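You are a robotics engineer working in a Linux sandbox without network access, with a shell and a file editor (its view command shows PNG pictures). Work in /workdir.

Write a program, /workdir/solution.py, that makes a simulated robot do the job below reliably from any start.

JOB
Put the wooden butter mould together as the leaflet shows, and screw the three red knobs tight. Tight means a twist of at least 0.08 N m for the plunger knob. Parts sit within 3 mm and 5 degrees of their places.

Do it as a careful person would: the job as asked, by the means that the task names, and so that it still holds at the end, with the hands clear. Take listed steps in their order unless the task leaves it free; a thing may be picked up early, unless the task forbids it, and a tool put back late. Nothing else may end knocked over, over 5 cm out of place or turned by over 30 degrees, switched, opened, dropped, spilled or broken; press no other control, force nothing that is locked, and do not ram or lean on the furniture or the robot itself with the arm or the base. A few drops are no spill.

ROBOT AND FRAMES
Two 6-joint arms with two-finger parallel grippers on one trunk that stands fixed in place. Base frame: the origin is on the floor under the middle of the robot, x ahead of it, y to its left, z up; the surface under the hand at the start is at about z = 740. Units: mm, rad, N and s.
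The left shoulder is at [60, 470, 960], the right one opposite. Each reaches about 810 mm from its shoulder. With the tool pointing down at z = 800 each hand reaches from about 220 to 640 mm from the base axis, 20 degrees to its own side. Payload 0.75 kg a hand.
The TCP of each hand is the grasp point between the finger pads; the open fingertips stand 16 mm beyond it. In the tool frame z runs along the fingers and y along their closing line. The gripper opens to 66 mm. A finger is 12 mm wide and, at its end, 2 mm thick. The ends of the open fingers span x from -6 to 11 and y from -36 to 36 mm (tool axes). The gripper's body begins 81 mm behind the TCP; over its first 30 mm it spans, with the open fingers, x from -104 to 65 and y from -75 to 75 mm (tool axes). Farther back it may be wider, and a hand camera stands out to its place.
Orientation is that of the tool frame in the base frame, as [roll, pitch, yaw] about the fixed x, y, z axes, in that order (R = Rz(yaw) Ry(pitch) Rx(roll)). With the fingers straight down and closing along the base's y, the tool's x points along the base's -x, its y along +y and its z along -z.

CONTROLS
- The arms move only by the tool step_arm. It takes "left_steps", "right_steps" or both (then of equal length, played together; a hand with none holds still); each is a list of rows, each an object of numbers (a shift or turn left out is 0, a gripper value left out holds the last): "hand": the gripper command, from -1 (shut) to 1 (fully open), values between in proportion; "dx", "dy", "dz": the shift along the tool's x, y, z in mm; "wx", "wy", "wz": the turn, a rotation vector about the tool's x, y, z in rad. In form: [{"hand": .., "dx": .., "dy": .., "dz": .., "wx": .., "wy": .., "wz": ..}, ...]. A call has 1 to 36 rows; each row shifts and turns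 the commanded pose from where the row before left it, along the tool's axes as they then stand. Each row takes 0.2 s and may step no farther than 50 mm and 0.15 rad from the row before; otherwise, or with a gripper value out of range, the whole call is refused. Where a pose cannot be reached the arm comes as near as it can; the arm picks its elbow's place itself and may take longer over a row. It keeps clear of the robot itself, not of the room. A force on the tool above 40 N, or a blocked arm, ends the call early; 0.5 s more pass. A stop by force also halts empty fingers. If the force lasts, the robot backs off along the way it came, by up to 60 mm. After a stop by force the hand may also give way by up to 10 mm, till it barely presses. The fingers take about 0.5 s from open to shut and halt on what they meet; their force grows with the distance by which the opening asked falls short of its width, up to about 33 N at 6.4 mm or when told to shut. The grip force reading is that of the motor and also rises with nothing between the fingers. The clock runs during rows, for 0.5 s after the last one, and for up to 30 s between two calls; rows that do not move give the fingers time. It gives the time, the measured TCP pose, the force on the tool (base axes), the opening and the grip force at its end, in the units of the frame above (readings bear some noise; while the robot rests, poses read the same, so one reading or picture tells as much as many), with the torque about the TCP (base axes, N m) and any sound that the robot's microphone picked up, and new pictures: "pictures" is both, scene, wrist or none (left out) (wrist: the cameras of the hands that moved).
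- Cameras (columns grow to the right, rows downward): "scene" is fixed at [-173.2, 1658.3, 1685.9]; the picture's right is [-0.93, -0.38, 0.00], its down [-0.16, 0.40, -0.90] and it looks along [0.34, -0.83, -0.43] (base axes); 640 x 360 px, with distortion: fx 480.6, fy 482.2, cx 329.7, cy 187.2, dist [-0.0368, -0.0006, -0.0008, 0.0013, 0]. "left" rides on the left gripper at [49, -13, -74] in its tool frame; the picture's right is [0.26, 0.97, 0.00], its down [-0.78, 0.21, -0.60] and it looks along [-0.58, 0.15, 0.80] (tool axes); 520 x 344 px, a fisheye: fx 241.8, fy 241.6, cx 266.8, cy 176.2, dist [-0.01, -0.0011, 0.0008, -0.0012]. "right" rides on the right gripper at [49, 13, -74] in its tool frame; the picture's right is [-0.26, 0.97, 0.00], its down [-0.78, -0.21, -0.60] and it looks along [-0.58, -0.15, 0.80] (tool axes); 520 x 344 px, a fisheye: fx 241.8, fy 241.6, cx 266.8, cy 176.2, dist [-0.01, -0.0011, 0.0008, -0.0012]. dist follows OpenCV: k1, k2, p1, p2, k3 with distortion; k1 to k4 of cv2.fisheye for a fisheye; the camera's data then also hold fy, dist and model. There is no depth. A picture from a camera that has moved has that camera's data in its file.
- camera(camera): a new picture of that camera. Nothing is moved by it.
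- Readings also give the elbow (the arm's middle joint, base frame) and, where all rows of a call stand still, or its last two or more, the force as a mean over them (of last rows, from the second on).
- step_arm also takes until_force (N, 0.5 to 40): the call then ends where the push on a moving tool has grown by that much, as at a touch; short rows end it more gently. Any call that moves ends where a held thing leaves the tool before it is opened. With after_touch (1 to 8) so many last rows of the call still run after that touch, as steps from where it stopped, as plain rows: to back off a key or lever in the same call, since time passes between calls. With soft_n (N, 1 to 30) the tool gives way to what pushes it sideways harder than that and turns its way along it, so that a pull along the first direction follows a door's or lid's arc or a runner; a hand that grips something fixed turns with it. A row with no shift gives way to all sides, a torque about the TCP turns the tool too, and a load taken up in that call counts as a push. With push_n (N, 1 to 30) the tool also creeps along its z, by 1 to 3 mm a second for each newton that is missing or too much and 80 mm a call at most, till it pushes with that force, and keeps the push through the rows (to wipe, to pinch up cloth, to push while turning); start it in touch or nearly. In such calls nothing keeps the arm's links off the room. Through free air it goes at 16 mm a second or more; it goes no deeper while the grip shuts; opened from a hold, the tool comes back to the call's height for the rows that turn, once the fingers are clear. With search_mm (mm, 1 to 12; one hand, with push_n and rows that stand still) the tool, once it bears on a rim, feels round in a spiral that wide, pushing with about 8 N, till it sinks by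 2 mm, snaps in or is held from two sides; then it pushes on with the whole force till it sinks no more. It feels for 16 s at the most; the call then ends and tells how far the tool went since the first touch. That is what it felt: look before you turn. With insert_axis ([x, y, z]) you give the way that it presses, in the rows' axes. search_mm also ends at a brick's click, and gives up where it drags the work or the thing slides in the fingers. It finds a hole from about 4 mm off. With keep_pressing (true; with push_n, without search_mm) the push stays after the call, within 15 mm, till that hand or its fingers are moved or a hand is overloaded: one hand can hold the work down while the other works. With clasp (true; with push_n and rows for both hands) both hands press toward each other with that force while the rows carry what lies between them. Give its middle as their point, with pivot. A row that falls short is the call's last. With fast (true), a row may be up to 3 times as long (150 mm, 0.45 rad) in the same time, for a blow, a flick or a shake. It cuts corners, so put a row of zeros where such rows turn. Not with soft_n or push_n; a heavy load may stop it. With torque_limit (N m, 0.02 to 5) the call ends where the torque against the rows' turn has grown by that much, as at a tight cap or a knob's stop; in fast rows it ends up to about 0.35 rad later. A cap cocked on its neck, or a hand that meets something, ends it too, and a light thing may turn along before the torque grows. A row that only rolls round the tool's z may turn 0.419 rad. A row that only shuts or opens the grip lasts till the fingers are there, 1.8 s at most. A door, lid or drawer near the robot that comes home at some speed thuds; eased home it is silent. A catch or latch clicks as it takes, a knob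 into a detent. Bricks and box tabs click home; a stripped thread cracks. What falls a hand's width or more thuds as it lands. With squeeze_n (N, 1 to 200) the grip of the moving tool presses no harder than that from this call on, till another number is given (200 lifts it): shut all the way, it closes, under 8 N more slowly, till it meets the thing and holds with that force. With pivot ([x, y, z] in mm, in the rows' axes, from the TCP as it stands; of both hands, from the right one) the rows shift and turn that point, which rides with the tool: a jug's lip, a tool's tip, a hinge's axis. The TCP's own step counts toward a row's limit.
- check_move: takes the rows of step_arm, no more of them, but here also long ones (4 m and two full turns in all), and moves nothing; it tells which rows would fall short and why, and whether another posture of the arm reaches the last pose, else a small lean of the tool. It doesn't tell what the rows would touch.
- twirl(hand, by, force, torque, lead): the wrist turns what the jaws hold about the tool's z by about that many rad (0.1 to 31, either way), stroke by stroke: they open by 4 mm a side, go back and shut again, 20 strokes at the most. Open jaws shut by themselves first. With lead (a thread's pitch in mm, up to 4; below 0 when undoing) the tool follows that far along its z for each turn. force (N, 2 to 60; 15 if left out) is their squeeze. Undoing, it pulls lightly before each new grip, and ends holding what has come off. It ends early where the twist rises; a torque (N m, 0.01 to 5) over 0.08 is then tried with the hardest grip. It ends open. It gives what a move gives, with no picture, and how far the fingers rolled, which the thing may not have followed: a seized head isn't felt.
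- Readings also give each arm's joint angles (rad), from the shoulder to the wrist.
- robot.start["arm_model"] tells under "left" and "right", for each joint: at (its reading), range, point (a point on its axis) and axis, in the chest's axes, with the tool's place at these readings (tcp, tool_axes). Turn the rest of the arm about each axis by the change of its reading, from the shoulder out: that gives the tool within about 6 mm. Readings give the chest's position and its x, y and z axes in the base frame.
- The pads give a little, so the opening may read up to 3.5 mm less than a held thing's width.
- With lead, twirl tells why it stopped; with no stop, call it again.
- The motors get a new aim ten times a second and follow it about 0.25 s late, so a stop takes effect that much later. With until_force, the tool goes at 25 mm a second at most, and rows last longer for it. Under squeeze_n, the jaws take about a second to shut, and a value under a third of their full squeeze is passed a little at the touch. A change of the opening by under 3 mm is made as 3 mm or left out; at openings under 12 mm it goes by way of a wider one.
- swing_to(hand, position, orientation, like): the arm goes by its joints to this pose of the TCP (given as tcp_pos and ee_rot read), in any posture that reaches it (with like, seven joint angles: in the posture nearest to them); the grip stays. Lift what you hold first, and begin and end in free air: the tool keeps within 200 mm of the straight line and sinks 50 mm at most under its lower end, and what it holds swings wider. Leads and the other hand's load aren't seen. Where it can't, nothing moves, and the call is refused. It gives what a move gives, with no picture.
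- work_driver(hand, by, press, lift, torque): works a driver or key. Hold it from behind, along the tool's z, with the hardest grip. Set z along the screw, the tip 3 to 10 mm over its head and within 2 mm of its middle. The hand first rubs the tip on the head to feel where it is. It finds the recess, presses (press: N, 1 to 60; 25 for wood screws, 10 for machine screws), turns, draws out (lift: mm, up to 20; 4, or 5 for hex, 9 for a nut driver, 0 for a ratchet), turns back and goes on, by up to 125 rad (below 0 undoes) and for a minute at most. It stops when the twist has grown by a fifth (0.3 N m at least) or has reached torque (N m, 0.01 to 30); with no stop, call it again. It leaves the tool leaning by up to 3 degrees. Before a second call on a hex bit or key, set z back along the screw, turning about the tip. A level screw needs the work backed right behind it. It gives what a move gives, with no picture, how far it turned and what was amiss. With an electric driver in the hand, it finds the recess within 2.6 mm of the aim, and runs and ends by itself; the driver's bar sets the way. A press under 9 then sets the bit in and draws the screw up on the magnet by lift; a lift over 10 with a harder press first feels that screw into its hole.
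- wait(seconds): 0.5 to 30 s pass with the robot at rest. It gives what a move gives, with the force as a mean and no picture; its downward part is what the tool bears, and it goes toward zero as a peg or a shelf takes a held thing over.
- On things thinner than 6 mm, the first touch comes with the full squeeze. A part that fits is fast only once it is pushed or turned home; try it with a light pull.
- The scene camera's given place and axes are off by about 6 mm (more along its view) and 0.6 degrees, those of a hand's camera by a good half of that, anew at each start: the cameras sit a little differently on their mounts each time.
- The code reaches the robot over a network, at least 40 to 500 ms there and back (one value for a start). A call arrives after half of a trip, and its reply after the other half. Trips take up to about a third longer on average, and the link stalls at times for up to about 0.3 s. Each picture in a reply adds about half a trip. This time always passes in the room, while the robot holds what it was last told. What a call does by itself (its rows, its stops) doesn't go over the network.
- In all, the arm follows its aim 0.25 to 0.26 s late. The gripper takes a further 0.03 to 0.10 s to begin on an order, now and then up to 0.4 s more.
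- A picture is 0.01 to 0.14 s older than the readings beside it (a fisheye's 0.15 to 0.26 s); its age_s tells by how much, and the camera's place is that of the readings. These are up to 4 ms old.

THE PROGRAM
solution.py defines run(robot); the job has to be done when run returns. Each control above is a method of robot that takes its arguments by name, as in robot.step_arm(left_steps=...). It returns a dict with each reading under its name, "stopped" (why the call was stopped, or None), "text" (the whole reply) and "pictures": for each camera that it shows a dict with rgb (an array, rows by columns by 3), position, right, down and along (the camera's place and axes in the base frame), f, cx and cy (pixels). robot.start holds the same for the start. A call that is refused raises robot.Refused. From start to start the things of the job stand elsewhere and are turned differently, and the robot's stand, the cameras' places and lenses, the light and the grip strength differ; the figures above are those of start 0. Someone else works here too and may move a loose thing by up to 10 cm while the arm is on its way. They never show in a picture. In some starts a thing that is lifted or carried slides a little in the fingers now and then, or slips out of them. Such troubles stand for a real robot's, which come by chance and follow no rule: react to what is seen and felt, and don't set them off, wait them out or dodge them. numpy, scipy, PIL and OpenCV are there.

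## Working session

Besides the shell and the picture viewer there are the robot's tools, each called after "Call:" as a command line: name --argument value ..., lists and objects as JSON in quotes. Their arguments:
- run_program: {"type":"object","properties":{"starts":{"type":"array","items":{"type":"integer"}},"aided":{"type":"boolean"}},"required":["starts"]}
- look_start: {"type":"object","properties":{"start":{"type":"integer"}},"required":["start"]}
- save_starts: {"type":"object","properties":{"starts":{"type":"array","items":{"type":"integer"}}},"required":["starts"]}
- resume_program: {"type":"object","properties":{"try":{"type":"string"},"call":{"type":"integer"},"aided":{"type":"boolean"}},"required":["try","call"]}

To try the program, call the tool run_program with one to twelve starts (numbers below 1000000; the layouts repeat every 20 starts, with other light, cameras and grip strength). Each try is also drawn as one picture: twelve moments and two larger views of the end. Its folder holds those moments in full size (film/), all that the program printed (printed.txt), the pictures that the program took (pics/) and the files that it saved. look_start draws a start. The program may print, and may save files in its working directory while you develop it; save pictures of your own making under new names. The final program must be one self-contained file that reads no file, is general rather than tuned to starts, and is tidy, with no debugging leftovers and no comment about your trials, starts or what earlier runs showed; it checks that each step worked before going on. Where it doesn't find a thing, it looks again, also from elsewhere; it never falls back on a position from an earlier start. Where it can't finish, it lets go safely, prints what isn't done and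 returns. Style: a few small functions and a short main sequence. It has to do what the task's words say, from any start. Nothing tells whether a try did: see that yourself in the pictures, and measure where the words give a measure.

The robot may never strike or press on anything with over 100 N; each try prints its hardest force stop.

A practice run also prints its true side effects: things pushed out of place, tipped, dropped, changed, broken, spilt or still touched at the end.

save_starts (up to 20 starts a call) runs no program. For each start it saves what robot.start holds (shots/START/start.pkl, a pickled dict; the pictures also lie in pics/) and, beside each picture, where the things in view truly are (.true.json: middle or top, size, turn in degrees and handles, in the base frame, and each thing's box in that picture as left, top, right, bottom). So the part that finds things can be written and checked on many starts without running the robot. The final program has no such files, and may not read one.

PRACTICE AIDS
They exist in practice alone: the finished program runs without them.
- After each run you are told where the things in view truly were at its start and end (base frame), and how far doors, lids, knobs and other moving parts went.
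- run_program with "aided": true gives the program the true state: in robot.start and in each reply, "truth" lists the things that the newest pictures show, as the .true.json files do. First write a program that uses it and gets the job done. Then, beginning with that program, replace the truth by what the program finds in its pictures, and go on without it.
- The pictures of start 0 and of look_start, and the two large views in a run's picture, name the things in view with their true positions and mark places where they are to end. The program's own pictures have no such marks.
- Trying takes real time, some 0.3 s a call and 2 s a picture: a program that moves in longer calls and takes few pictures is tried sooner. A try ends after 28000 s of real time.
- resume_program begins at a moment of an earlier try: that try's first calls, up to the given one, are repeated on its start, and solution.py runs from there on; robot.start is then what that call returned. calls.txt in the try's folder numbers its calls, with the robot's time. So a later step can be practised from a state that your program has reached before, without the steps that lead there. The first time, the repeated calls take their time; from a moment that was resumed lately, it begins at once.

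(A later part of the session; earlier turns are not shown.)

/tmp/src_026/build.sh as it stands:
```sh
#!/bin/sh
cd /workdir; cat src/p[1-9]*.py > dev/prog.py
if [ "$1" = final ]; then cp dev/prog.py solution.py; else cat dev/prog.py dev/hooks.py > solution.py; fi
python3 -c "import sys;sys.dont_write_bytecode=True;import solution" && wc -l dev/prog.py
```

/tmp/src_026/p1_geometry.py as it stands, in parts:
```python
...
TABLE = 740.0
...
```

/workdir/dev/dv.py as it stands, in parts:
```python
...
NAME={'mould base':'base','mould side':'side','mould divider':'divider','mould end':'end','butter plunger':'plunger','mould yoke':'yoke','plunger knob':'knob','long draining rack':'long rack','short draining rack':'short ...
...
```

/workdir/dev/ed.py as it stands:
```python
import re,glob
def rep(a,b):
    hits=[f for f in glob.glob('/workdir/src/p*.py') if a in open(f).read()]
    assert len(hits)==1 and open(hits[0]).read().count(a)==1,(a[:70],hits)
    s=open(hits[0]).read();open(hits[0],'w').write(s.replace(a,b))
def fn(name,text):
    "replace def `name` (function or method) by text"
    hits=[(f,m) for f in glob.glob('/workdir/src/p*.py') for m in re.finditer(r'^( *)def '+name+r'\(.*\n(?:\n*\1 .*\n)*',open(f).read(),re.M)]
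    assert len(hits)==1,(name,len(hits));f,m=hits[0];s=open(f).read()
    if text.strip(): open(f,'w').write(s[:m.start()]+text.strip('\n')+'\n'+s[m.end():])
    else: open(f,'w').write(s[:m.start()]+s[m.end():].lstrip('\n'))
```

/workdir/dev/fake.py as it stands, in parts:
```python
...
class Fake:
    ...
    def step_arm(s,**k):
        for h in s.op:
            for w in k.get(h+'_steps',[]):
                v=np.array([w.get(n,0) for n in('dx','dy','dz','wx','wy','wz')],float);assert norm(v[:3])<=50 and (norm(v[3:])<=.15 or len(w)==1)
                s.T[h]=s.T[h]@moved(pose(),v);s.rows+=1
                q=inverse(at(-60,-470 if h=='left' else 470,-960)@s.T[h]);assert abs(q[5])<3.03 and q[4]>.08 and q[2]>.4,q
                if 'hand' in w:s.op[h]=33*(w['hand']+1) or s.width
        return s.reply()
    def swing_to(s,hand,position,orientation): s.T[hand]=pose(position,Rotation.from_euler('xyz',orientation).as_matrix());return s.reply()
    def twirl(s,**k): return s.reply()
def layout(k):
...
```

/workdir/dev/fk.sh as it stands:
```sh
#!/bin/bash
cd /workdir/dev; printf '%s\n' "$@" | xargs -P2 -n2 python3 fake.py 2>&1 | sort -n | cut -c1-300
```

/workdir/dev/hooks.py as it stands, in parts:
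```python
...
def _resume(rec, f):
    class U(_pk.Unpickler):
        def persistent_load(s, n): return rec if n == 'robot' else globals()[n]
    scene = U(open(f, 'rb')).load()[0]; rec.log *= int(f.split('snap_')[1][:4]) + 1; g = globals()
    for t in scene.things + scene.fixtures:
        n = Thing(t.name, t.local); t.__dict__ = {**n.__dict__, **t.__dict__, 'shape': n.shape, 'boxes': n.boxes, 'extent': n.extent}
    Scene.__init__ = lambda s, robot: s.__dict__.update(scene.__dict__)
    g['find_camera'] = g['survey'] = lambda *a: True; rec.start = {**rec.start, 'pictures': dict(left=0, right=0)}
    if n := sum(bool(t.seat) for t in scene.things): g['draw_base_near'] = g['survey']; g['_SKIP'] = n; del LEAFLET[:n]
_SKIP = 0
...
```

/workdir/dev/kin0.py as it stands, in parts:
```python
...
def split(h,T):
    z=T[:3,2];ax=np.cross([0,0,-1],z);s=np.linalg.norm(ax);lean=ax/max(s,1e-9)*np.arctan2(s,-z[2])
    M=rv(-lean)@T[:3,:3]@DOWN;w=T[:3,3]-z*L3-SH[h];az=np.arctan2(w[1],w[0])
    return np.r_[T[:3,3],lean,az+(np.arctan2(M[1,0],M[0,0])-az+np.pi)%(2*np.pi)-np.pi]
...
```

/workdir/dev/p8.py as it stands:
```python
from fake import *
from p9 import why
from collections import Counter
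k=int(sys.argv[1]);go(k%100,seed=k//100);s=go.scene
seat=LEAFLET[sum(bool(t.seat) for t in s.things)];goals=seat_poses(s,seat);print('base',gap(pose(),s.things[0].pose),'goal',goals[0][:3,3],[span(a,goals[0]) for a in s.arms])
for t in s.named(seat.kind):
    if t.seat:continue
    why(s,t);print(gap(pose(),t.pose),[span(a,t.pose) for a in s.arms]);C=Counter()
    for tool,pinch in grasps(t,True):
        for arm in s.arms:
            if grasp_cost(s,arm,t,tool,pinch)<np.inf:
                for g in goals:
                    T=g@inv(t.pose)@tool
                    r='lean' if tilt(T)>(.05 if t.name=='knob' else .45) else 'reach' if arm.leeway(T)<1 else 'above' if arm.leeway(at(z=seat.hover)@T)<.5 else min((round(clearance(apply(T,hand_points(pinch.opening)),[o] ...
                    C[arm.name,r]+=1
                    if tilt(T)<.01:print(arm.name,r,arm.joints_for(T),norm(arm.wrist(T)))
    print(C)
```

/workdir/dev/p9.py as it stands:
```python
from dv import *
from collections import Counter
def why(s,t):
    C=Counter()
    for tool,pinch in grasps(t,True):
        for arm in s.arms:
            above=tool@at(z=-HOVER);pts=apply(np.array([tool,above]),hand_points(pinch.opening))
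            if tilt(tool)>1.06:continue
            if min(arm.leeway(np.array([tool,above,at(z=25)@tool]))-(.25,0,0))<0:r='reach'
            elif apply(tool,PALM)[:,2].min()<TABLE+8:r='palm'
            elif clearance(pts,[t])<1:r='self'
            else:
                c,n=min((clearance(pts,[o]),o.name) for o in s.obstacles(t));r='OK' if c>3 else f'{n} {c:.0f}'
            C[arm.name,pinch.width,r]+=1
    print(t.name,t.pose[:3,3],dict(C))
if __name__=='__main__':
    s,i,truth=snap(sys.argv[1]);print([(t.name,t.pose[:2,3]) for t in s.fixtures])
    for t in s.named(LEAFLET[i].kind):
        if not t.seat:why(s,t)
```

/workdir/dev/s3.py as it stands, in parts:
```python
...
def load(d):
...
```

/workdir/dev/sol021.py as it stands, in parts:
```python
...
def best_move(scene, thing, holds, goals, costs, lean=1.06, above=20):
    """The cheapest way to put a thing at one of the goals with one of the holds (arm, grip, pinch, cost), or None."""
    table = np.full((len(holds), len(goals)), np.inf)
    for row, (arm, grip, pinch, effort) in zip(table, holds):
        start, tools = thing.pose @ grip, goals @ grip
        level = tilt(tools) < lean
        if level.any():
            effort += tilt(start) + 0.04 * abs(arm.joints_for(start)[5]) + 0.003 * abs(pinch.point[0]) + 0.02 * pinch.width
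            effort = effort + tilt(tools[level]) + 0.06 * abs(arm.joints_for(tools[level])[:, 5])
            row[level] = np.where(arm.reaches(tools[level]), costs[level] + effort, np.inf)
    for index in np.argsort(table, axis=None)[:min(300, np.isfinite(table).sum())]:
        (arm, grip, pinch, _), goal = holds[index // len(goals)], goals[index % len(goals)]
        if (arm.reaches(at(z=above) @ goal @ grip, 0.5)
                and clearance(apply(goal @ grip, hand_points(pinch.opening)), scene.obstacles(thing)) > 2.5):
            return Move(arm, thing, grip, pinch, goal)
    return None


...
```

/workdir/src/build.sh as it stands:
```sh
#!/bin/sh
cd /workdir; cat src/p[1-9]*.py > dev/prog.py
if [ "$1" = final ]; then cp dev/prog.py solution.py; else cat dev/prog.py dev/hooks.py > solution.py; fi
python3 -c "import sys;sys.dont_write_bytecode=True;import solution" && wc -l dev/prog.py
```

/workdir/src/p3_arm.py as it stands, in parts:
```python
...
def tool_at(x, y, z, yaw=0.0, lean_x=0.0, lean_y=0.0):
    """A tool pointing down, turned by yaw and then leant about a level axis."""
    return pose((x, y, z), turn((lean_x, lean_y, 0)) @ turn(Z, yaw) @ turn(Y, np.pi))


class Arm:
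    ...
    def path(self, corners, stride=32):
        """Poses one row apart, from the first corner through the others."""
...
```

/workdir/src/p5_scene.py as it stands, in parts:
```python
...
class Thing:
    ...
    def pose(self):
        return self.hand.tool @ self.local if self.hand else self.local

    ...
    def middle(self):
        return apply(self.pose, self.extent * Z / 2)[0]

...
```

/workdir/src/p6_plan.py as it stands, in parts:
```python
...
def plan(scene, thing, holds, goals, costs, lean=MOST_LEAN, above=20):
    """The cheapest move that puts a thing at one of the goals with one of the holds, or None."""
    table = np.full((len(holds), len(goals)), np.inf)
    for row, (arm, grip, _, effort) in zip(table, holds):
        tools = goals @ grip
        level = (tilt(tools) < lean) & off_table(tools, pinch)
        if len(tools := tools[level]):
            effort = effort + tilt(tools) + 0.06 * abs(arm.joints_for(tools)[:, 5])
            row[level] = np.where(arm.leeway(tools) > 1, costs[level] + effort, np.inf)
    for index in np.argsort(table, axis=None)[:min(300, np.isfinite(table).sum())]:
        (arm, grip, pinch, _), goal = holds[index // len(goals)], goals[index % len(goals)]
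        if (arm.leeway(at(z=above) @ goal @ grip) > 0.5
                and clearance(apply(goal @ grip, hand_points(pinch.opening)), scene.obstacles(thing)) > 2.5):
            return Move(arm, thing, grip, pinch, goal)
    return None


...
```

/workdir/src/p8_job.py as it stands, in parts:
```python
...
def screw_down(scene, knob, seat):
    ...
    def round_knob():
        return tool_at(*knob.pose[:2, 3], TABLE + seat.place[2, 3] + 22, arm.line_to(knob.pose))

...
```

```bash
cd /workdir/src; PYTHONPATH=../dev python3 - <<'E'
from ed import *
rep('''tool_at(*knob.pose[:2, 3], TABLE + seat.place''','''tool_at(*knob.middle[:2], TABLE + seat.place''')
E
cd ../dev
sed -i 's/sum(bool(t.seat) for t in scene.things)/sum(t.support is scene.base for t in scene.things)/' hooks.py
sed -i 's/sum(bool(t.seat) for t in s.things)/sum(t.support is s.base for t in s.things)/; s/if t.seat:continue/if t.support is s.base:continue/' p8.py
sed -i 's/if not t.seat:why/if t.support is not s.base:why/' p9.py
sed -i 's/def swing_to(s,hand,position,orientation)/def swing_to(s,hand,position,orientation,like)/; s/assert abs(q\[5\])<3.03 and/assert q[1]<1.225 and abs(q[5])<3.03 and/' fake.py
../src/build.sh; time ./fk.sh {0..19} {100..119}
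```

```text
1642 dev/prog.py
                                                                ~~~~~^^^^^^^^^^^^^^^^^^^^^^^^^^^^^^^^^^^^^^^^^^^^^^^^^^^^^
                                                                ~~~~~^^^^^^^^^^^^^^^^^^^^^^^^^^^^^^^^^^^^^^^^^^^^^^^^^^^^^
                                                                ~~~~~^^^^^^^^^^^^^^^^^^^^^^^^^^^^^^^^^^^^^^^^^^^^^^^^^^^^^
                                                                ~~~~~^^^^^^^^^^^^^^^^^^^^^^^^^^^^^^^^^^^^^^^^^^^^^^^^^^^^^
                                                                ~~~~~^^^^^^^^^^^^^^^^^^^^^^^^^^^^^^^^^^^^^^^^^^^^^^^^^^^^^
                                                                ~~~~~^^^^^^^^^^^^^^^^^^^^^^^^^^^^^^^^^^^^^^^^^^^^^^^^^^^^^
                                                                ~~~~~^^^^^^^^^^^^^^^^^^^^^^^^^^^^^^^^^^^^^^^^^^^^^^^^^^^^^
                                                                ~~~~~^^^^^^^^^^^^^^^^^^^^^^^^^^^^^^^^^^^^^^^^^^^^^^^^^^^^^
                                                                ~~~~~^^^^^^^^^^^^^^^^^^^^^^^^^^^^^^^^^^^^^^^^^^^^^^^^^^^^^
                                                                ~~~~~^^^^^^^^^^^^^^^^^^^^^^^^^^^^^^^^^^^^^^^^^^^^^^^^^^^^^
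                                                                ~~~~~^^^^^^^^^^^^^^^^^^^^^^^^^^^^^^^^^^^^^^^^^^^^^^^^^^^^^
                                                                ~~~~~^^^^^^^^^^^^^^^^^^^^^^^^^^^^^^^^^^^^^^^^^^^^^^^^^^^^^
                                                                ~~~~~^^^^^^^^^^^^^^^^^^^^^^^^^^^^^^^^^^^^^^^^^^^^^^^^^^^^^
                                                                ~~~~~^^^^^^^^^^^^^^^^^^^^^^^^^^^^^^^^^^^^^^^^^^^^^^^^^^^^^
                                                                ~~~~~^^^^^^^^^^^^^^^^^^^^^^^^^^^^^^^^^^^^^^^^^^^^^^^^^^^^^
                                                                ~~~~~^^^^^^^^^^^^^^^^^^^^^^^^^^^^^^^^^^^^^^^^^^^^^^^^^^^^^
                                                                ~~~~~^^^^^^^^^^^^^^^^^^^^^^^^^^^^^^^^^^^^^^^^^^^^^^^^^^^^^
                                                                ~~~~~^^^^^^^^^^^^^^^^^^^^^^^^^^^^^^^^^^^^^^^^^^^^^^^^^^^^^
                                                                ~~~~~^^^^^^^^^^^^^^^^^^^^^^^^^^^^^^^^^^^^^^^^^^^^^^^^^^^^^
                                                                ~~~~~^^^^^^^^^^^^^^^^^^^^^^^^^^^^^^^^^^^^^^^^^^^^^^^^^^^^^
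                                                                ~~~~~^^^^^^^^^^^^^^^^^^^^^^^^^^^^^^^^^^^^^^^^^^^^^^^^^^^^^
                                                                ~~~~~^^^^^^^^^^^^^^^^^^^^^^^^^^^^^^^^^^^^^^^^^^^^^^^^^^^^^
                                                                ~~~~~^^^^^^^^^^^^^^^^^^^^^^^^^^^^^^^^^^^^^^^^^^^^^^^^^^^^^
                                                                ~~~~~^^^^^^^^^^^^^^^^^^^^^^^^^^^^^^^^^^^^^^^^^^^^^^^^^^^^^
                                                                ~~~~~^^^^^^^^^^^^^^^^^^^^^^^^^^^^^^^^^^^^^^^^^^^^^^^^^^^^^
                                                                ~~~~~^^^^^^^^^^^^^^^^^^^^^^^^^^^^^^^^^^^^^^^^^^^^^^^^^^^^^
                                                                ~~~~~^^^^^^^^^^^^^^^^^^^^^^^^^^^^^^^^^^^^^^^^^^^^^^^^^^^^^
                                                                ~~~~~^^^^^^^^^^^^^^^^^^^^^^^^^^^^^^^^^^^^^^^^^^^^^^^^^^^^^
                                                                ~~~~~^^^^^^^^^^^^^^^^^^^^^^^^^^^^^^^^^^^^^^^^^^^^^^^^^^^^^
                                                                ~~~~~^^^^^^^^^^^^^^^^^^^^^^^^^^^^^^^^^^^^^^^^^^^^^^^^^^^^^
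                                                                ~~~~~^^^^^^^^^^^^^^^^^^^^^^^^^^^^^^^^^^^^^^^^^^^^^^^^^^^^^
                                                                ~~~~~^^^^^^^^^^^^^^^^^^^^^^^^^^^^^^^^^^^^^^^^^^^^^^^^^^^^^
                                                                ~~~~~^^^^^^^^^^^^^^^^^^^^^^^^^^^^^^^^^^^^^^^^^^^^^^^^^^^^^
                                                                ~~~~~^^^^^^^^^^^^^^^^^^^^^^^^^^^^^^^^^^^^^^^^^^^^^^^^^^^^^
                                                                ~~~~~^^^^^^^^^^^^^^^^^^^^^^^^^^^^^^^^^^^^^^^^^^^^^^^^^^^^^
                                                                ~~~~~^^^^^^^^^^^^^^^^^^^^^^^^^^^^^^^^^^^^^^^^^^^^^^^^^^^^^
                                                                ~~~~~^^^^^^^^^^^^^^^^^^^^^^^^^^^^^^^^^^^^^^^^^^^^^^^^^^^^^
                                                                ~~~~~^^^^^^^^^^^^^^^^^^^^^^^^^^^^^^^^^^^^^^^^^^^^^^^^^^^^^
                                                                ~~~~~^^^^^^^^^^^^^^^^^^^^^^^^^^^^^^^^^^^^^^^^^^^^^^^^^^^^^
                                                                ~~~~~^^^^^^^^^^^^^^^^^^^^^^^^^^^^^^^^^^^^^^^^^^^^^^^^^^^^^
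                                                    ^^^^^
                                                    ^^^^^
                                                    ^^^^^
                                                    ^^^^^
                                                    ^^^^^
                                                    ^^^^^
                                                    ^^^^^
                                                    ^^^^^
                                                    ^^^^^
                                                    ^^^^^
                                                    ^^^^^
                                                    ^^^^^
                                                    ^^^^^
                                                    ^^^^^
                                                    ^^^^^
                                                    ^^^^^
                                                    ^^^^^
                                                    ^^^^^
                                                    ^^^^^
                                                    ^^^^^
                                                    ^^^^^
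                                                    ^^^^^
                                                    ^^^^^
                                                    ^^^^^
                                                    ^^^^^
                                                    ^^^^^
                                                    ^^^^^
                                                    ^^^^^
                                                    ^^^^^
                                                    ^^^^^
                                                    ^^^^^
                                                    ^^^^^
                                                    ^^^^^
                                                    ^^^^^
                                                    ^^^^^
                                                    ^^^^^
                                                    ^^^^^
                                                    ^^^^^
                                                    ^^^^^
                                                    ^^^^^
                              ~~~~^^^^^^^^^^^^^^^^^^^^^^^^^^^^^^^^^^^^^^^^^^^^^^^^^^^^^^^^^^^^^^^^^^^^^^^^^^^^^^^^^^^^^^^^^^
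                              ~~~~^^^^^^^^^^^^^^^^^^^^^^^^^^^^^^^^^^^^^^^^^^^^^^^^^^^^^^^^^^^^^^^^^^^^^^^^^^^^^^^^^^^^^^^^^^
                              ~~~~^^^^^^^^^^^^^^^^^^^^^^^^^^^^^^^^^^^^^^^^^^^^^^^^^^^^^^^^^^^^^^^^^^^^^^^^^^^^^^^^^^^^^^^^^^
                              ~~~~^^^^^^^^^^^^^^^^^^^^^^^^^^^^^^^^^^^^^^^^^^^^^^^^^^^^^^^^^^^^^^^^^^^^^^^^^^^^^^^^^^^^^^^^^^
                              ~~~~^^^^^^^^^^^^^^^^^^^^^^^^^^^^^^^^^^^^^^^^^^^^^^^^^^^^^^^^^^^^^^^^^^^^^^^^^^^^^^^^^^^^^^^^^^
                              ~~~~^^^^^^^^^^^^^^^^^^^^^^^^^^^^^^^^^^^^^^^^^^^^^^^^^^^^^^^^^^^^^^^^^^^^^^^^^^^^^^^^^^^^^^^^^^
                              ~~~~^^^^^^^^^^^^^^^^^^^^^^^^^^^^^^^^^^^^^^^^^^^^^^^^^^^^^^^^^^^^^^^^^^^^^^^^^^^^^^^^^^^^^^^^^^
                              ~~~~^^^^^^^^^^^^^^^^^^^^^^^^^^^^^^^^^^^^^^^^^^^^^^^^^^^^^^^^^^^^^^^^^^^^^^^^^^^^^^^^^^^^^^^^^^
                              ~~~~^^^^^^^^^^^^^^^^^^^^^^^^^^^^^^^^^^^^^^^^^^^^^^^^^^^^^^^^^^^^^^^^^^^^^^^^^^^^^^^^^^^^^^^^^^
                              ~~~~^^^^^^^^^^^^^^^^^^^^^^^^^^^^^^^^^^^^^^^^^^^^^^^^^^^^^^^^^^^^^^^^^^^^^^^^^^^^^^^^^^^^^^^^^^
                              ~~~~^^^^^^^^^^^^^^^^^^^^^^^^^^^^^^^^^^^^^^^^^^^^^^^^^^^^^^^^^^^^^^^^^^^^^^^^^^^^^^^^^^^^^^^^^^
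                              ~~~~^^^^^^^^^^^^^^^^^^^^^^^^^^^^^^^^^^^^^^^^^^^^^^^^^^^^^^^^^^^^^^^^^^^^^^^^^^^^^^^^^^^^^^^^^^
                              ~~~~^^^^^^^^^^^^^^^^^^^^^^^^^^^^^^^^^^^^^^^^^^^^^^^^^^^^^^^^^^^^^^^^^^^^^^^^^^^^^^^^^^^^^^^^^^
                              ~~~~^^^^^^^^^^^^^^^^^^^^^^^^^^^^^^^^^^^^^^^^^^^^^^^^^^^^^^^^^^^^^^^^^^^^^^^^^^^^^^^^^^^^^^^^^^
                              ~~~~^^^^^^^^^^^^^^^^^^^^^^^^^^^^^^^^^^^^^^^^^^^^^^^^^^^^^^^^^^^^^^^^^^^^^^^^^^^^^^^^^^^^^^^^^^
                              ~~~~^^^^^^^^^^^^^^^^^^^^^^^^^^^^^^^^^^^^^^^^^^^^^^^^^^^^^^^^^^^^^^^^^^^^^^^^^^^^^^^^^^^^^^^^^^
                              ~~~~^^^^^^^^^^^^^^^^^^^^^^^^^^^^^^^^^^^^^^^^^^^^^^^^^^^^^^^^^^^^^^^^^^^^^^^^^^^^^^^^^^^^^^^^^^
                              ~~~~^^^^^^^^^^^^^^^^^^^^^^^^^^^^^^^^^^^^^^^^^^^^^^^^^^^^^^^^^^^^^^^^^^^^^^^^^^^^^^^^^^^^^^^^^^
                              ~~~~^^^^^^^^^^^^^^^^^^^^^^^^^^^^^^^^^^^^^^^^^^^^^^^^^^^^^^^^^^^^^^^^^^^^^^^^^^^^^^^^^^^^^^^^^^
                              ~~~~^^^^^^^^^^^^^^^^^^^^^^^^^^^^^^^^^^^^^^^^^^^^^^^^^^^^^^^^^^^^^^^^^^^^^^^^^^^^^^^^^^^^^^^^^^
                              ~~~~^^^^^^^^^^^^^^^^^^^^^^^^^^^^^^^^^^^^^^^^^^^^^^^^^^^^^^^^^^^^^^^^^^^^^^^^^^^^^^^^^^^^^^^^^^
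                              ~~~~^^^^^^^^^^^^^^^^^^^^^^^^^^^^^^^^^^^^^^^^^^^^^^^^^^^^^^^^^^^^^^^^^^^^^^^^^^^^^^^^^^^^^^^^^^
                              ~~~~^^^^^^^^^^^^^^^^^^^^^^^^^^^^^^^^^^^^^^^^^^^^^^^^^^^^^^^^^^^^^^^^^^^^^^^^^^^^^^^^^^^^^^^^^^
                              ~~~~^^^^^^^^^^^^^^^^^^^^^^^^^^^^^^^^^^^^^^^^^^^^^^^^^^^^^^^^^^^^^^^^^^^^^^^^^^^^^^^^^^^^^^^^^^
                              ~~~~^^^^^^^^^^^^^^^^^^^^^^^^^^^^^^^^^^^^^^^^^^^^^^^^^^^^^^^^^^^^^^^^^^^^^^^^^^^^^^^^^^^^^^^^^^
                              ~~~~^^^^^^^^^^^^^^^^^^^^^^^^^^^^^^^^^^^^^^^^^^^^^^^^^^^^^^^^^^^^^^^^^^^^^^^^^^^^^^^^^^^^^^^^^^
                        ~~~~~~~~~~^^^^^^^^^^^^^^^^^^^^^^^^^^^^^^^^^^^^^^^^^^^^^^^^^^^^^^^^
                        ~~~~~~~~~~^^^^^^^^^^^^^^^^^^^^^^^^^^^^^^^^^^^^^^^^^^^^^^^^^^^^^^^^
                        ~~~~~~~~~~^^^^^^^^^^^^^^^^^^^^^^^^^^^^^^^^^^^^^^^^^^^^^^^^^^^^^^^^
                        ~~~~~~~~~~^^^^^^^^^^^^^^^^^^^^^^^^^^^^^^^^^^^^^^^^^^^^^^^^^^^^^^^^
                        ~~~~~~~~~~^^^^^^^^^^^^^^^^^^^^^^^^^^^^^^^^^^^^^^^^^^^^^^^^^^^^^^^^
                        ~~~~~~~~~~^^^^^^^^^^^^^^^^^^^^^^^^^^^^^^^^^^^^^^^^^^^^^^^^^^^^^^^^
                        ~~~~~~~~~~^^^^^^^^^^^^^^^^^^^^^^^^^^^^^^^^^^^^^^^^^^^^^^^^^^^^^^^^
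                        ~~~~~~~~~~^^^^^^^^^^^^^^^^^^^^^^^^^^^^^^^^^^^^^^^^^^^^^^^^^^^^^^^^
                        ~~~~~~~~~~^^^^^^^^^^^^^^^^^^^^^^^^^^^^^^^^^^^^^^^^^^^^^^^^^^^^^^^^
                        ~~~~~~~~~~^^^^^^^^^^^^^^^^^^^^^^^^^^^^^^^^^^^^^^^^^^^^^^^^^^^^^^^^
                        ~~~~~~~~~~^^^^^^^^^^^^^^^^^^^^^^^^^^^^^^^^^^^^^^^^^^^^^^^^^^^^^^^^
                        ~~~~~~~~~~^^^^^^^^^^^^^^^^^^^^^^^^^^^^^^^^^^^^^^^^^^^^^^^^^^^^^^^^
                        ~~~~~~~~~~^^^^^^^^^^^^^^^^^^^^^^^^^^^^^^^^^^^^^^^^^^^^^^^^^^^^^^^^
                        ~~~~~~~~~~^^^^^^^^^^^^^^^^^^^^^^^^^^^^^^^^^^^^^^^^^^^^^^^^^^^^^^^^
             ~~~~^^^^^^^^^^^^^^^^^^^^^^^^^^^^^^^^^^^
             ~~~~^^^^^^^^^^^^^^^^^^^^^^^^^^^^^^^^^^^
             ~~~~^^^^^^^^^^^^^^^^^^^^^^^^^^^^^^^^^^^
             ~~~~^^^^^^^^^^^^^^^^^^^^^^^^^^^^^^^^^^^
             ~~~~^^^^^^^^^^^^^^^^^^^^^^^^^^^^^^^^^^^
             ~~~~^^^^^^^^^^^^^^^^^^^^^^^^^^^^^^^^^^^
             ~~~~^^^^^^^^^^^^^^^^^^^^^^^^^^^^^^^^^^^
             ~~~~^^^^^^^^^^^^^^^^^^^^^^^^^^^^^^^^^^^
             ~~~~^^^^^^^^^^^^^^^^^^^^^^^^^^^^^^^^^^^
             ~~~~^^^^^^^^^^^^^^^^^^^^^^^^^^^^^^^^^^^
             ~~~~^^^^^^^^^^^^^^^^^^^^^^^^^^^^^^^^^^^
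             ~~~~^^^^^^^^^^^^^^^^^^^^^^^^^^^^^^^^^^^
             ~~~~^^^^^^^^^^^^^^^^^^^^^^^^^^^^^^^^^^^
             ~~~~^^^^^^^^^^^^^^^^^^^^^^^^^^^^^^^^^^^
        ~~~~~~~~^^^
        ~~~~~~~~^^^
        ~~~~~~~~^^^
        ~~~~~~~~^^^
        ~~~~~~~~^^^
        ~~~~~~~~^^^
        ~~~~~~~~^^^
        ~~~~~~~~^^^
        ~~~~~~~~^^^
        ~~~~~~~~^^^
        ~~~~~~~~^^^
        ~~~~~~~~^^^
        ~~~~~~~~^^^
        ~~~~~~~~^^^
        ~~~~~~~~^^^
        ~~~~~~~~^^^
        ~~~~~~~~^^^
        ~~~~~~~~^^^
        ~~~~~~~~^^^
        ~~~~~~~~^^^
        ~~~~~~~~^^^
        ~~~~~~~~^^^
        ~~~~~~~~^^^
        ~~~~~~~~^^^
        ~~~~~~~~^^^
        ~~~~~~~~^^^
        ~~~~~~~~^^^
        ~~~~~~~~^^^
        ~~~~~~~~^^^
        ~~~~~~~~^^^
        ~~~~~~~~^^^
        ~~~~~~~~^^^
        ~~~~~~~~^^^
        ~~~~~~~~^^^
        ~~~~~~~~^^^
        ~~~~~~~~^^^
        ~~~~~~~~^^^
        ~~~~~~~~^^^
        ~~~~~~~~^^^
        ~~~~~~~~^^^
       ~~~~^^^^^^^
       ~~~~^^^^^^^
       ~~~~^^^^^^^
       ~~~~^^^^^^^
       ~~~~^^^^^^^
       ~~~~^^^^^^^
       ~~~~^^^^^^^
       ~~~~^^^^^^^
       ~~~~^^^^^^^
       ~~~~^^^^^^^
       ~~~~^^^^^^^
       ~~~~^^^^^^^
       ~~~~^^^^^^^
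       ~~~~^^^^^^^
       ~~~~^^^^^^^
       ~~~~^^^^^^^
       ~~~~^^^^^^^
       ~~~~^^^^^^^
       ~~~~^^^^^^^
       ~~~~^^^^^^^
       ~~~~^^^^^^^
       ~~~~^^^^^^^
       ~~~~^^^^^^^
       ~~~~^^^^^^^
       ~~~~^^^^^^^
       ~~~~^^^^^^^
       ~~~~^^^^^^^
       ~~~~^^^^^^^
       ~~~~^^^^^^^
       ~~~~^^^^^^^
       ~~~~^^^^^^^
       ~~~~^^^^^^^
       ~~~~^^^^^^^
       ~~~~^^^^^^^
       ~~~~^^^^^^^
       ~~~~^^^^^^^
       ~~~~^^^^^^^
       ~~~~^^^^^^^
       ~~~~^^^^^^^
       ~~~~^^^^^^^
    if step(scene):
    if step(scene):
    if step(scene):
    if step(scene):
    if step(scene):
    if step(scene):
    if step(scene):
    if step(scene):
    if step(scene):
    if step(scene):
    if step(scene):
    if step(scene):
    if step(scene):
    if step(scene):
    if step(scene):
    if step(scene):
    if step(scene):
    if step(scene):
    if step(scene):
    if step(scene):
    if step(scene):
    if step(scene):
    if step(scene):
    if step(scene):
    if step(scene):
    if step(scene):
    if step(scene):
    if step(scene):
    if step(scene):
    if step(scene):
    if step(scene):
    if step(scene):
    if step(scene):
    if step(scene):
    if step(scene):
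    if step(scene):
    if step(scene):
    if step(scene):
    if step(scene):
    if step(scene):
    level = (tilt(tools) < lean) & off_table(tools, pinch)
    level = (tilt(tools) < lean) & off_table(tools, pinch)
< truncated lines 258-695 >
...n draw_base_near
  File "/workdir/dev/prog.py", line 1589, in draw_base_near
  File "/workdir/dev/prog.py", line 1589, in draw_base_near
  File "/workdir/dev/prog.py", line 1589, in draw_base_near
  File "/workdir/dev/prog.py", line 1589, in draw_base_near
  File "/workdir/dev/prog.py", line 1589, in draw_base_near
  File "/workdir/dev/prog.py", line 1589, in draw_base_near
  File "/workdir/dev/prog.py", line 1589, in draw_base_near
  File "/workdir/dev/prog.py", line 1589, in draw_base_near
  File "/workdir/dev/prog.py", line 1589, in draw_base_near
  File "/workdir/dev/prog.py", line 1589, in draw_base_near
  File "/workdir/dev/prog.py", line 1589, in draw_base_near
  File "/workdir/dev/prog.py", line 1589, in draw_base_near
  File "/workdir/dev/prog.py", line 1589, in draw_base_near
  File "/workdir/dev/prog.py", line 1589, in draw_base_near
  File "/workdir/dev/prog.py", line 1589, in draw_base_near
  File "/workdir/dev/prog.py", line 1589, in draw_base_near
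  File "/workdir/dev/prog.py", line 1610, in persist
  File "/workdir/dev/prog.py", line 1610, in persist
  File "/workdir/dev/prog.py", line 1610, in persist
  File "/workdir/dev/prog.py", line 1610, in persist
  File "/workdir/dev/prog.py", line 1610, in persist
  File "/workdir/dev/prog.py", line 1610, in persist
  File "/workdir/dev/prog.py", line 1610, in persist
  File "/workdir/dev/prog.py", line 1610, in persist
  File "/workdir/dev/prog.py", line 1610, in persist
  File "/workdir/dev/prog.py", line 1610, in persist
  File "/workdir/dev/prog.py", line 1610, in persist
  File "/workdir/dev/prog.py", line 1610, in persist
  File "/workdir/dev/prog.py", line 1610, in persist
  File "/workdir/dev/prog.py", line 1610, in persist
  File "/workdir/dev/prog.py", line 1610, in persist
  File "/workdir/dev/prog.py", line 1610, in persist
  File "/workdir/dev/prog.py", line 1610, in persist
  File "/workdir/dev/prog.py", line 1610, in persist
  File "/workdir/dev/prog.py", line 1610, in persist
  File "/workdir/dev/prog.py", line 1610, in persist
  File "/workdir/dev/prog.py", line 1610, in persist
  File "/workdir/dev/prog.py", line 1610, in persist
  File "/workdir/dev/prog.py", line 1610, in persist
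  File "/workdir/dev/prog.py", line 1610, in persist
  File "/workdir/dev/prog.py", line 1610, in persist
  File "/workdir/dev/prog.py", line 1610, in persist
  File "/workdir/dev/prog.py", line 1610, in persist
  File "/workdir/dev/prog.py", line 1610, in persist
  File "/workdir/dev/prog.py", line 1610, in persist
  File "/workdir/dev/prog.py", line 1610, in persist
  File "/workdir/dev/prog.py", line 1610, in persist
  File "/workdir/dev/prog.py", line 1610, in persist
  File "/workdir/dev/prog.py", line 1610, in persist
  File "/workdir/dev/prog.py", line 1610, in persist
  File "/workdir/dev/prog.py", line 1610, in persist
  File "/workdir/dev/prog.py", line 1610, in persist
  File "/workdir/dev/prog.py", line 1610, in persist
  File "/workdir/dev/prog.py", line 1610, in persist
  File "/workdir/dev/prog.py", line 1610, in persist
  File "/workdir/dev/prog.py", line 1610, in persist
  File "/workdir/dev/prog.py", line 1635, in run
  File "/workdir/dev/prog.py", line 1635, in run
  File "/workdir/dev/prog.py", line 1635, in run
  File "/workdir/dev/prog.py", line 1635, in run
  File "/workdir/dev/prog.py", line 1635, in run
  File "/workdir/dev/prog.py", line 1635, in run
  File "/workdir/dev/prog.py", line 1635, in run
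  File "/workdir/dev/prog.py", line 1635, in run
  File "/workdir/dev/prog.py", line 1635, in run
  File "/workdir/dev/prog.py", line 1635, in run
  File "/workdir/dev/prog.py", line 1635, in run
  File "/workdir/dev/prog.py", line 1635, in run
  File "/workdir/dev/prog.py", line 1635, in run
  File "/workdir/dev/prog.py", line 1635, in run
  File "/workdir/dev/prog.py", line 1635, in run
  File "/workdir/dev/prog.py", line 1635, in run
  File "/workdir/dev/prog.py", line 1635, in run
  File "/workdir/dev/prog.py", line 1635, in run
  File "/workdir/dev/prog.py", line 1635, in run
  File "/workdir/dev/prog.py", line 1635, in run
  File "/workdir/dev/prog.py", line 1635, in run
  File "/workdir/dev/prog.py", line 1635, in run
  File "/workdir/dev/prog.py", line 1635, in run
  File "/workdir/dev/prog.py", line 1635, in run
  File "/workdir/dev/prog.py", line 1635, in run
  File "/workdir/dev/prog.py", line 1635, in run
  File "/workdir/dev/prog.py", line 1635, in run
  File "/workdir/dev/prog.py", line 1635, in run
  File "/workdir/dev/prog.py", line 1635, in run
  File "/workdir/dev/prog.py", line 1635, in run
  File "/workdir/dev/prog.py", line 1635, in run
  File "/workdir/dev/prog.py", line 1635, in run
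  File "/workdir/dev/prog.py", line 1635, in run
  File "/workdir/dev/prog.py", line 1635, in run
  File "/workdir/dev/prog.py", line 1635, in run
  File "/workdir/dev/prog.py", line 1635, in run
  File "/workdir/dev/prog.py", line 1635, in run
  File "/workdir/dev/prog.py", line 1635, in run
  File "/workdir/dev/prog.py", line 1635, in run
  File "/workdir/dev/prog.py", line 1635, in run
0 0 3 72 274 FAIL UnboundLocalError("cannot access local variable 'pinch' where it is not associated with a value")
0 1 2 72 274 FAIL UnboundLocalError("cannot access local variable 'pinch' where it is not associated with a value")
Traceback (most recent call last):
Traceback (most recent call last):
Traceback (most recent call last):
Traceback (most recent call last):
Traceback (most recent call last):
Traceback (most recent call last):
Traceback (most recent call last):
Traceback (most recent call last):
Traceback (most recent call last):
Traceback (most recent call last):
Traceback (most recent call last):
Traceback (most recent call last):
Traceback (most recent call last):
Traceback (most recent call last):
Traceback (most recent call last):
Traceback (most recent call last):
Traceback (most recent call last):
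Traceback (most recent call last):
Traceback (most recent call last):
Traceback (most recent call last):
Traceback (most recent call last):
Traceback (most recent call last):
Traceback (most recent call last):
Traceback (most recent call last):
Traceback (most recent call last):
Traceback (most recent call last):
Traceback (most recent call last):
Traceback (most recent call last):
Traceback (most recent call last):
Traceback (most recent call last):
Traceback (most recent call last):
Traceback (most recent call last):
Traceback (most recent call last):
Traceback (most recent call last):
Traceback (most recent call last):
Traceback (most recent call last):
Traceback (most recent call last):
Traceback (most recent call last):
Traceback (most recent call last):
Traceback (most recent call last):
UnboundLocalError: cannot access local variable 'pinch' where it is not associated with a value
UnboundLocalError: cannot access local variable 'pinch' where it is not associated with a value
UnboundLocalError: cannot access local variable 'pinch' where it is not associated with a value
UnboundLocalError: cannot access local variable 'pinch' where it is not associated with a value
UnboundLocalError: cannot access local variable 'pinch' where it is not associated with a value
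UnboundLocalError: cannot access local variable 'pinch' where it is not associated with a value
UnboundLocalError: cannot access local variable 'pinch' where it is not associated with a value
UnboundLocalError: cannot access local variable 'pinch' where it is not associated with a value
UnboundLocalError: cannot access local variable 'pinch' where it is not associated with a value
UnboundLocalError: cannot access local variable 'pinch' where it is not associated with a value
UnboundLocalError: cannot access local variable 'pinch' where it is not associated with a value
UnboundLocalError: cannot access local variable 'pinch' where it is not associated with a value
UnboundLocalError: cannot access local variable 'pinch' where it is not associated with a value
UnboundLocalError: cannot access local variable 'pinch' where it is not associated with a value
UnboundLocalError: cannot access local variable 'pinch' where it is not associated with a value
UnboundLocalError: cannot access local variable 'pinch' where it is not associated with a value
UnboundLocalError: cannot access local variable 'pinch' where it is not associated with a value
UnboundLocalError: cannot access local variable 'pinch' where it is not associated with a value
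UnboundLocalError: cannot access local variable 'pinch' where it is not associated with a value
UnboundLocalError: cannot access local variable 'pinch' where it is not associated with a value
UnboundLocalError: cannot access local variable 'pinch' where it is not associated with a value
UnboundLocalError: cannot access local variable 'pinch' where it is not associated with a value
UnboundLocalError: cannot access local variable 'pinch' where it is not associated with a value
UnboundLocalError: cannot access local variable 'pinch' where it is not associated with a value
UnboundLocalError: cannot access local variable 'pinch' where it is not associated with a value
UnboundLocalError: cannot access local variable 'pinch' where it is not associated with a value
UnboundLocalError: cannot access local variable 'pinch' where it is not associated with a value
UnboundLocalError: cannot access local variable 'pinch' where it is not associated with a value
UnboundLocalError: cannot access local variable 'pinch' where it is not associated with a value
UnboundLocalError: cannot access local variable 'pinch' where it is not associated with a value
UnboundLocalError: cannot access local variable 'pinch' where it is not associated with a value
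UnboundLocalError: cannot access local variable 'pinch' where it is not associated with a value
UnboundLocalError: cannot access local variable 'pinch' where it is not associated with a value
UnboundLocalError: cannot access local variable 'pinch' where it is not associated with a value
UnboundLocalError: cannot access local variable 'pinch' where it is not associated with a value
UnboundLocalError: cannot access local variable 'pinch' where it is not associated with a value
UnboundLocalError: cannot access local variable 'pinch' where it is not associated with a value
UnboundLocalError: cannot access local variable 'pinch' where it is not associated with a value
UnboundLocalError: cannot access local variable 'pinch' where it is not associated with a value
UnboundLocalError: cannot access local variable 'pinch' where it is not associated with a value
1 0 3 72 274 FAIL UnboundLocalError("cannot access local variable 'pinch' where it is not associated with a value")
1 1 2 72 274 FAIL UnboundLocalError("cannot access local variable 'pinch' where it is not associated with a value")
2 0 2 72 274 FAIL UnboundLocalError("cannot access local variable 'pinch' where it is not associated with a value")
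2 1 2 72 274 FAIL UnboundLocalError("cannot access local variable 'pinch' where it is not associated with a value")
3 0 2 72 274 FAIL UnboundLocalError("cannot access local variable 'pinch' where it is not associated with a value")
3 1 2 72 274 FAIL UnboundLocalError("cannot access local variable 'pinch' where it is not associated with a value")
4 0 2 72 274 FAIL UnboundLocalError("cannot access local variable 'pinch' where it is not associated with a value")
4 1 2 72 274 FAIL UnboundLocalError("cannot access local variable 'pinch' where it is not associated with a value")
5 0 2 72 274 FAIL UnboundLocalError("cannot access local variable 'pinch' where it is not associated with a value")
5 1 2 72 274 FAIL UnboundLocalError("cannot access local variable 'pinch' where it is not associated with a value")
6 0 2 72 274 FAIL UnboundLocalError("cannot access local variable 'pinch' where it is not associated with a value")
6 1 2 72 274 FAIL UnboundLocalError("cannot access local variable 'pinch' where it is not associated with a value")
7 0 2 72 274 FAIL UnboundLocalError("cannot access local variable 'pinch' where it is not associated with a value")
7 1 2 72 274 FAIL UnboundLocalError("cannot access local variable 'pinch' where it is not associated with a value")
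8 0 4 72 274 FAIL UnboundLocalError("cannot access local variable 'pinch' where it is not associated with a value")
8 1 4 72 274 FAIL UnboundLocalError("cannot access local variable 'pinch' where it is not associated with a value")
9 0 4 72 274 FAIL UnboundLocalError("cannot access local variable 'pinch' where it is not associated with a value")
9 1 4 72 274 FAIL UnboundLocalError("cannot access local variable 'pinch' where it is not associated with a value")
10 0 2 72 274 FAIL UnboundLocalError("cannot access local variable 'pinch' where it is not associated with a value")
10 1 2 72 274 FAIL UnboundLocalError("cannot access local variable 'pinch' where it is not associated with a value")
11 0 2 72 274 FAIL UnboundLocalError("cannot access local variable 'pinch' where it is not associated with a value")
11 1 2 72 274 FAIL UnboundLocalError("cannot access local variable 'pinch' where it is not associated with a value")
12 0 4 72 274 FAIL UnboundLocalError("cannot access local variable 'pinch' where it is not associated with a value")
12 1 4 72 274 FAIL UnboundLocalError("cannot access local variable 'pinch' where it is not associated with a value")
13 0 2 72 274 FAIL UnboundLocalError("cannot access local variable 'pinch' where it is not associated with a value")
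13 1 2 72 274 FAIL UnboundLocalError("cannot access local variable 'pinch' where it is not associated with a value")
14 0 2 72 274 FAIL UnboundLocalError("cannot access local variable 'pinch' where it is not associated with a value")
14 1 2 72 274 FAIL UnboundLocalError("cannot access local variable 'pinch' where it is not associated with a value")
15 0 4 72 274 FAIL UnboundLocalError("cannot access local variable 'pinch' where it is not associated with a value")
15 1 5 72 274 FAIL UnboundLocalError("cannot access local variable 'pinch' where it is not associated with a value")
16 0 4 72 274 FAIL UnboundLocalError("cannot access local variable 'pinch' where it is not associated with a value")
16 1 4 72 274 FAIL UnboundLocalError("cannot access local variable 'pinch' where it is not associated with a value")
17 0 2 72 274 FAIL UnboundLocalError("cannot access local variable 'pinch' where it is not associated with a value")
17 1 3 72 274 FAIL UnboundLocalError("cannot access local variable 'pinch' where it is not associated with a value")
18 0 4 72 274 FAIL UnboundLocalError("cannot access local variable 'pinch' where it is not associated with a value")
18 1 5 72 274 FAIL UnboundLocalError("cannot access local variable 'pinch' where it is not associated with a value")
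19 0 3 72 274 FAIL UnboundLocalError("cannot access local variable 'pinch' where it is not associated with a value")
19 1 4 72 274 FAIL UnboundLocalError("cannot access local variable 'pinch' where it is not associated with a value")
real	1m8.033s
user	2m8.933s
sys	0m2.152s
```

```bash
cd /workdir/src; PYTHONPATH=../dev python3 - <<'E'
from ed import *
rep('''    for row, (arm, grip, _, effort) in zip(table, holds):''','''    for row, (arm, grip, pinch, effort) in zip(table, holds):''')
E
cd ../dev; cat > fk.sh <<'E'
#!/bin/bash
cd /workdir/dev; printf '%s\n' "$@" | xargs -P2 -n2 python3 fake.py 2>/tmp/fk.err | sort -n > /tmp/fk.out; head -20 /tmp/fk.err | cut -c1-150
echo clean: $(grep -v '!' /tmp/fk.out | grep -c 'OK$') of $(wc -l < /tmp/fk.out); grep -E '!|FAIL' /tmp/fk.out | cut -c1-${W:-330} | head -14
E
../src/build.sh; ./fk.sh 1 && cat /tmp/fk.out
```

```text
1642 dev/prog.py
clean: 0 of 1
1 0 17 398 1539 baL0~(332,-20,27) siL0 siL0 diR0 diR0 enR0 enR15 plL20 plL20 plL25 yoL20~ yoL0 knR0 knR0 !Stopped, as no hand can take the knob. Not done: fit the nex
1 0 17 398 1539 baL0~(332,-20,27) siL0 siL0 diR0 diR0 enR0 enR15 plL20 plL20 plL25 yoL20~ yoL0 knR0 knR0 !Stopped, as no hand can take the knob. Not done: fit the nex
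```

```bash
cd /workdir/dev; time W=200 ./fk.sh {0..19}; python3 p8.py 1 2>&1 | tail -5 | cut -c1-300
```

```text
clean: 19 of 20
1 0 19 398 1539 baL0~(332,-20,27) siL0 siL0 diR0 diR0 enR0 enR15 plL20 plL20 plL25 yoL20~ yoL0 knR0 knR0 !Stopped, as no hand can take the knob. Not done: fit the nex
1 0 16 398 1539 baL0~(332,-20,27) siL0 siL0 diR0 diR0 enR0 enR15 plL20 plL20 plL25 yoL20~ yoL0 knR0 knR0 !Stopped, as no hand can take the knob. Not done: fit the nex
base [332.   -20.   740.     0.     0.     0.06] goal [332. -20. 842.] [np.float64(560.4313695565899), np.float64(525.8178256038574)]
knob [ 717. -157.  740.] {('left', 29.5, 'reach'): 456, ('right', 29.5, 'reach'): 454, ('right', 29.5, 'short rack 1'): 2}
[ 717.   -157.    740.      0.      0.      2.57] [np.float64(908.1728910290154), np.float64(727.7485829598021)]
Counter()
real	3m40.814s
user	6m54.238s
sys	0m4.195s
```

```bash
cd /workdir/dev; python3 - <<'E'
from fake import *
for k in range(20):
    D=layout(k);f=lambda P:round(min(norm(P[:2,3]-(60,s*470)) for s in(1,-1)))
    print(k,os.path.exists(f'truth{k}.pkl'),{n:sorted(map(f,D.get(n,[]))) for n in('knob','plunger','yoke','side','divider','end')})
E
time W=200 ./fk.sh {100..119} {200..219}
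```

```text
0 True {'knob': [362, 368, 715], 'plunger': [281, 687, 753], 'yoke': [684], 'side': [450, 492], 'divider': [480, 517], 'end': [555, 594]}
1 False {'knob': [382, 586, 728], 'plunger': [641, 642, 663], 'yoke': [717], 'side': [378, 419], 'divider': [498, 534], 'end': [571, 609]}
2 True {'knob': [259, 522, 672], 'plunger': [348, 485, 664], 'yoke': [640], 'side': [454, 491], 'divider': [364, 395], 'end': [428, 464]}
3 True {'knob': [456, 597, 728], 'plunger': [241, 584, 695], 'yoke': [635], 'side': [422, 464], 'divider': [559, 599], 'end': [638, 678]}
4 True {'knob': [505, 592, 614], 'plunger': [543, 701, 736], 'yoke': [497], 'side': [397, 438], 'divider': [369, 404], 'end': [441, 479]}
5 True {'knob': [428, 479, 530], 'plunger': [325, 445, 648], 'yoke': [696], 'side': [493, 535], 'divider': [469, 511], 'end': [555, 598]}
6 True {'knob': [334, 556, 564], 'plunger': [539, 568, 621], 'yoke': [713], 'side': [384, 420], 'divider': [326, 366], 'end': [407, 448]}
7 False {'knob': [402, 501, 633], 'plunger': [487, 549, 673], 'yoke': [582], 'side': [363, 404], 'divider': [476, 506], 'end': [537, 570]}
8 True {'knob': [488, 497, 713], 'plunger': [367, 599, 643], 'yoke': [622], 'side': [383, 425], 'divider': [509, 542], 'end': [575, 611]}
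9 False {'knob': [299, 464, 682], 'plunger': [510, 632, 642], 'yoke': [706], 'side': [412, 445], 'divider': [485, 519], 'end': [555, 591]}
10 True {'knob': [361, 381, 679], 'plunger': [416, 678, 724], 'yoke': [658], 'side': [480, 520], 'divider': [428, 466], 'end': [505, 544]}
11 True {'knob': [318, 517, 639], 'plunger': [458, 615, 646], 'yoke': [691], 'side': [451, 488], 'divider': [468, 508], 'end': [549, 590]}
12 True {'knob': [318, 447, 527], 'plunger': [496, 599, 698], 'yoke': [702], 'side': [335, 374], 'divider': [503, 539], 'end': [578, 616]}
13 False {'knob': [321, 409, 601], 'plunger': [335, 595, 723], 'yoke': [711], 'side': [441, 481], 'divider': [431, 464], 'end': [498, 534]}
14 False {'knob': [551, 705], 'plunger': [477, 599, 681], 'yoke': [405], 'side': [271, 309], 'divider': [443, 475], 'end': [508, 543]}
15 False {'knob': [333, 436, 465], 'plunger': [512, 538, 630], 'yoke': [717], 'side': [319, 360], 'divider': [536, 578], 'end': [621, 664]}
16 False {'knob': [500, 530, 594], 'plunger': [538, 561, 659], 'yoke': [704], 'side': [317, 349], 'divider': [426, 466], 'end': [507, 549]}
17 False {'knob': [472, 595, 659], 'plunger': [573, 576, 629], 'yoke': [685], 'side': [361, 401], 'divider': [432, 463], 'end': [496, 531]}
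18 False {'knob': [377, 496, 507], 'plunger': [383, 488, 562], 'yoke': [687], 'side': [453, 494], 'divider': [556, 590], 'end': [627, 663]}
19 False {'knob': [350, 423, 517], 'plunger': [584, 627, 632], 'yoke': [690], 'side': [335, 367], 'divider': [566, 605], 'end': [645, 685]}
clean: 38 of 40
0 2 10 288 1083 baL0~(310,-47,-4) siL0 siL10 diR0 diR0 enR5 enR5 plL0 plL35_ plL15 !Stopped, as no hand can take the plunger. Not done: fit the 
3 2 19 443 1821 baL0~(311,-44,32) siL10 siL0 diR0 diR5 enR15 enR30_ enR5 plL15 plL5 plL35_ plL0 yoL10~ yoL0 knR0 knR0 !Stopped, as no hand can take the knob. Not done: fit the nex
real	7m5.273s
user	13m26.522s
sys	0m8.705s
```

```bash
cd /workdir/dev; python3 - <<'E'
from fake import *
for f in sorted(glob.glob('/workdir/runs/02*_start*/log.pkl')):
    k=int(f.split('start')[1].split('/')[0])
    if k<20:continue
    try:L=pickle.load(open(f,'rb'))
    except Exception:continue
    if L[0][2]['time']>0:continue
    D=layout(k%20);o=[]
    for t in L[0][2].get('truth',[]):
        n=NAME.get(t['name'])
        if n in('base','yoke','plunger'):
            P=min(D[n],key=lambda P:norm(P[:2,3]-t['centre'][:2]));o.append((t['centre'][:2]-P[:2,3]).round())
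    print(k,*o)
E
```

```text
27 [0. 0.] [0. 0.] [0. 0.] [0. 0.] [0. 0.]
904 [0. 0.] [0. 0.] [0. 0.] [0. 0.] [0. 0.]
27 [0. 0.] [0. 0.] [0. 0.] [0. 0.] [0. 0.]
904 [0. 0.] [0. 0.] [0. 0.] [0. 0.] [0. 0.]
913 [0. 0.] [0. 0.] [0. 0.] [0. 0.] [0. 0.]
27 [0. 0.] [0. 0.] [0. 0.] [0. 0.] [0. 0.]
20 [0. 0.] [0. 0.] [0. 0.] [0. 0.] [0. 0.]
22 [0. 0.] [0. 0.] [0. 0.] [0. 0.] [0. 0.]
23 [0. 0.] [0. 0.] [0. 0.] [0. 0.] [0. 0.]
33 [0. 0.] [0. 0.] [0. 0.] [0. 0.] [0. 1.]
47 [0. 0.] [0. 0.] [0. 0.] [0. 0.] [0. 0.]
```

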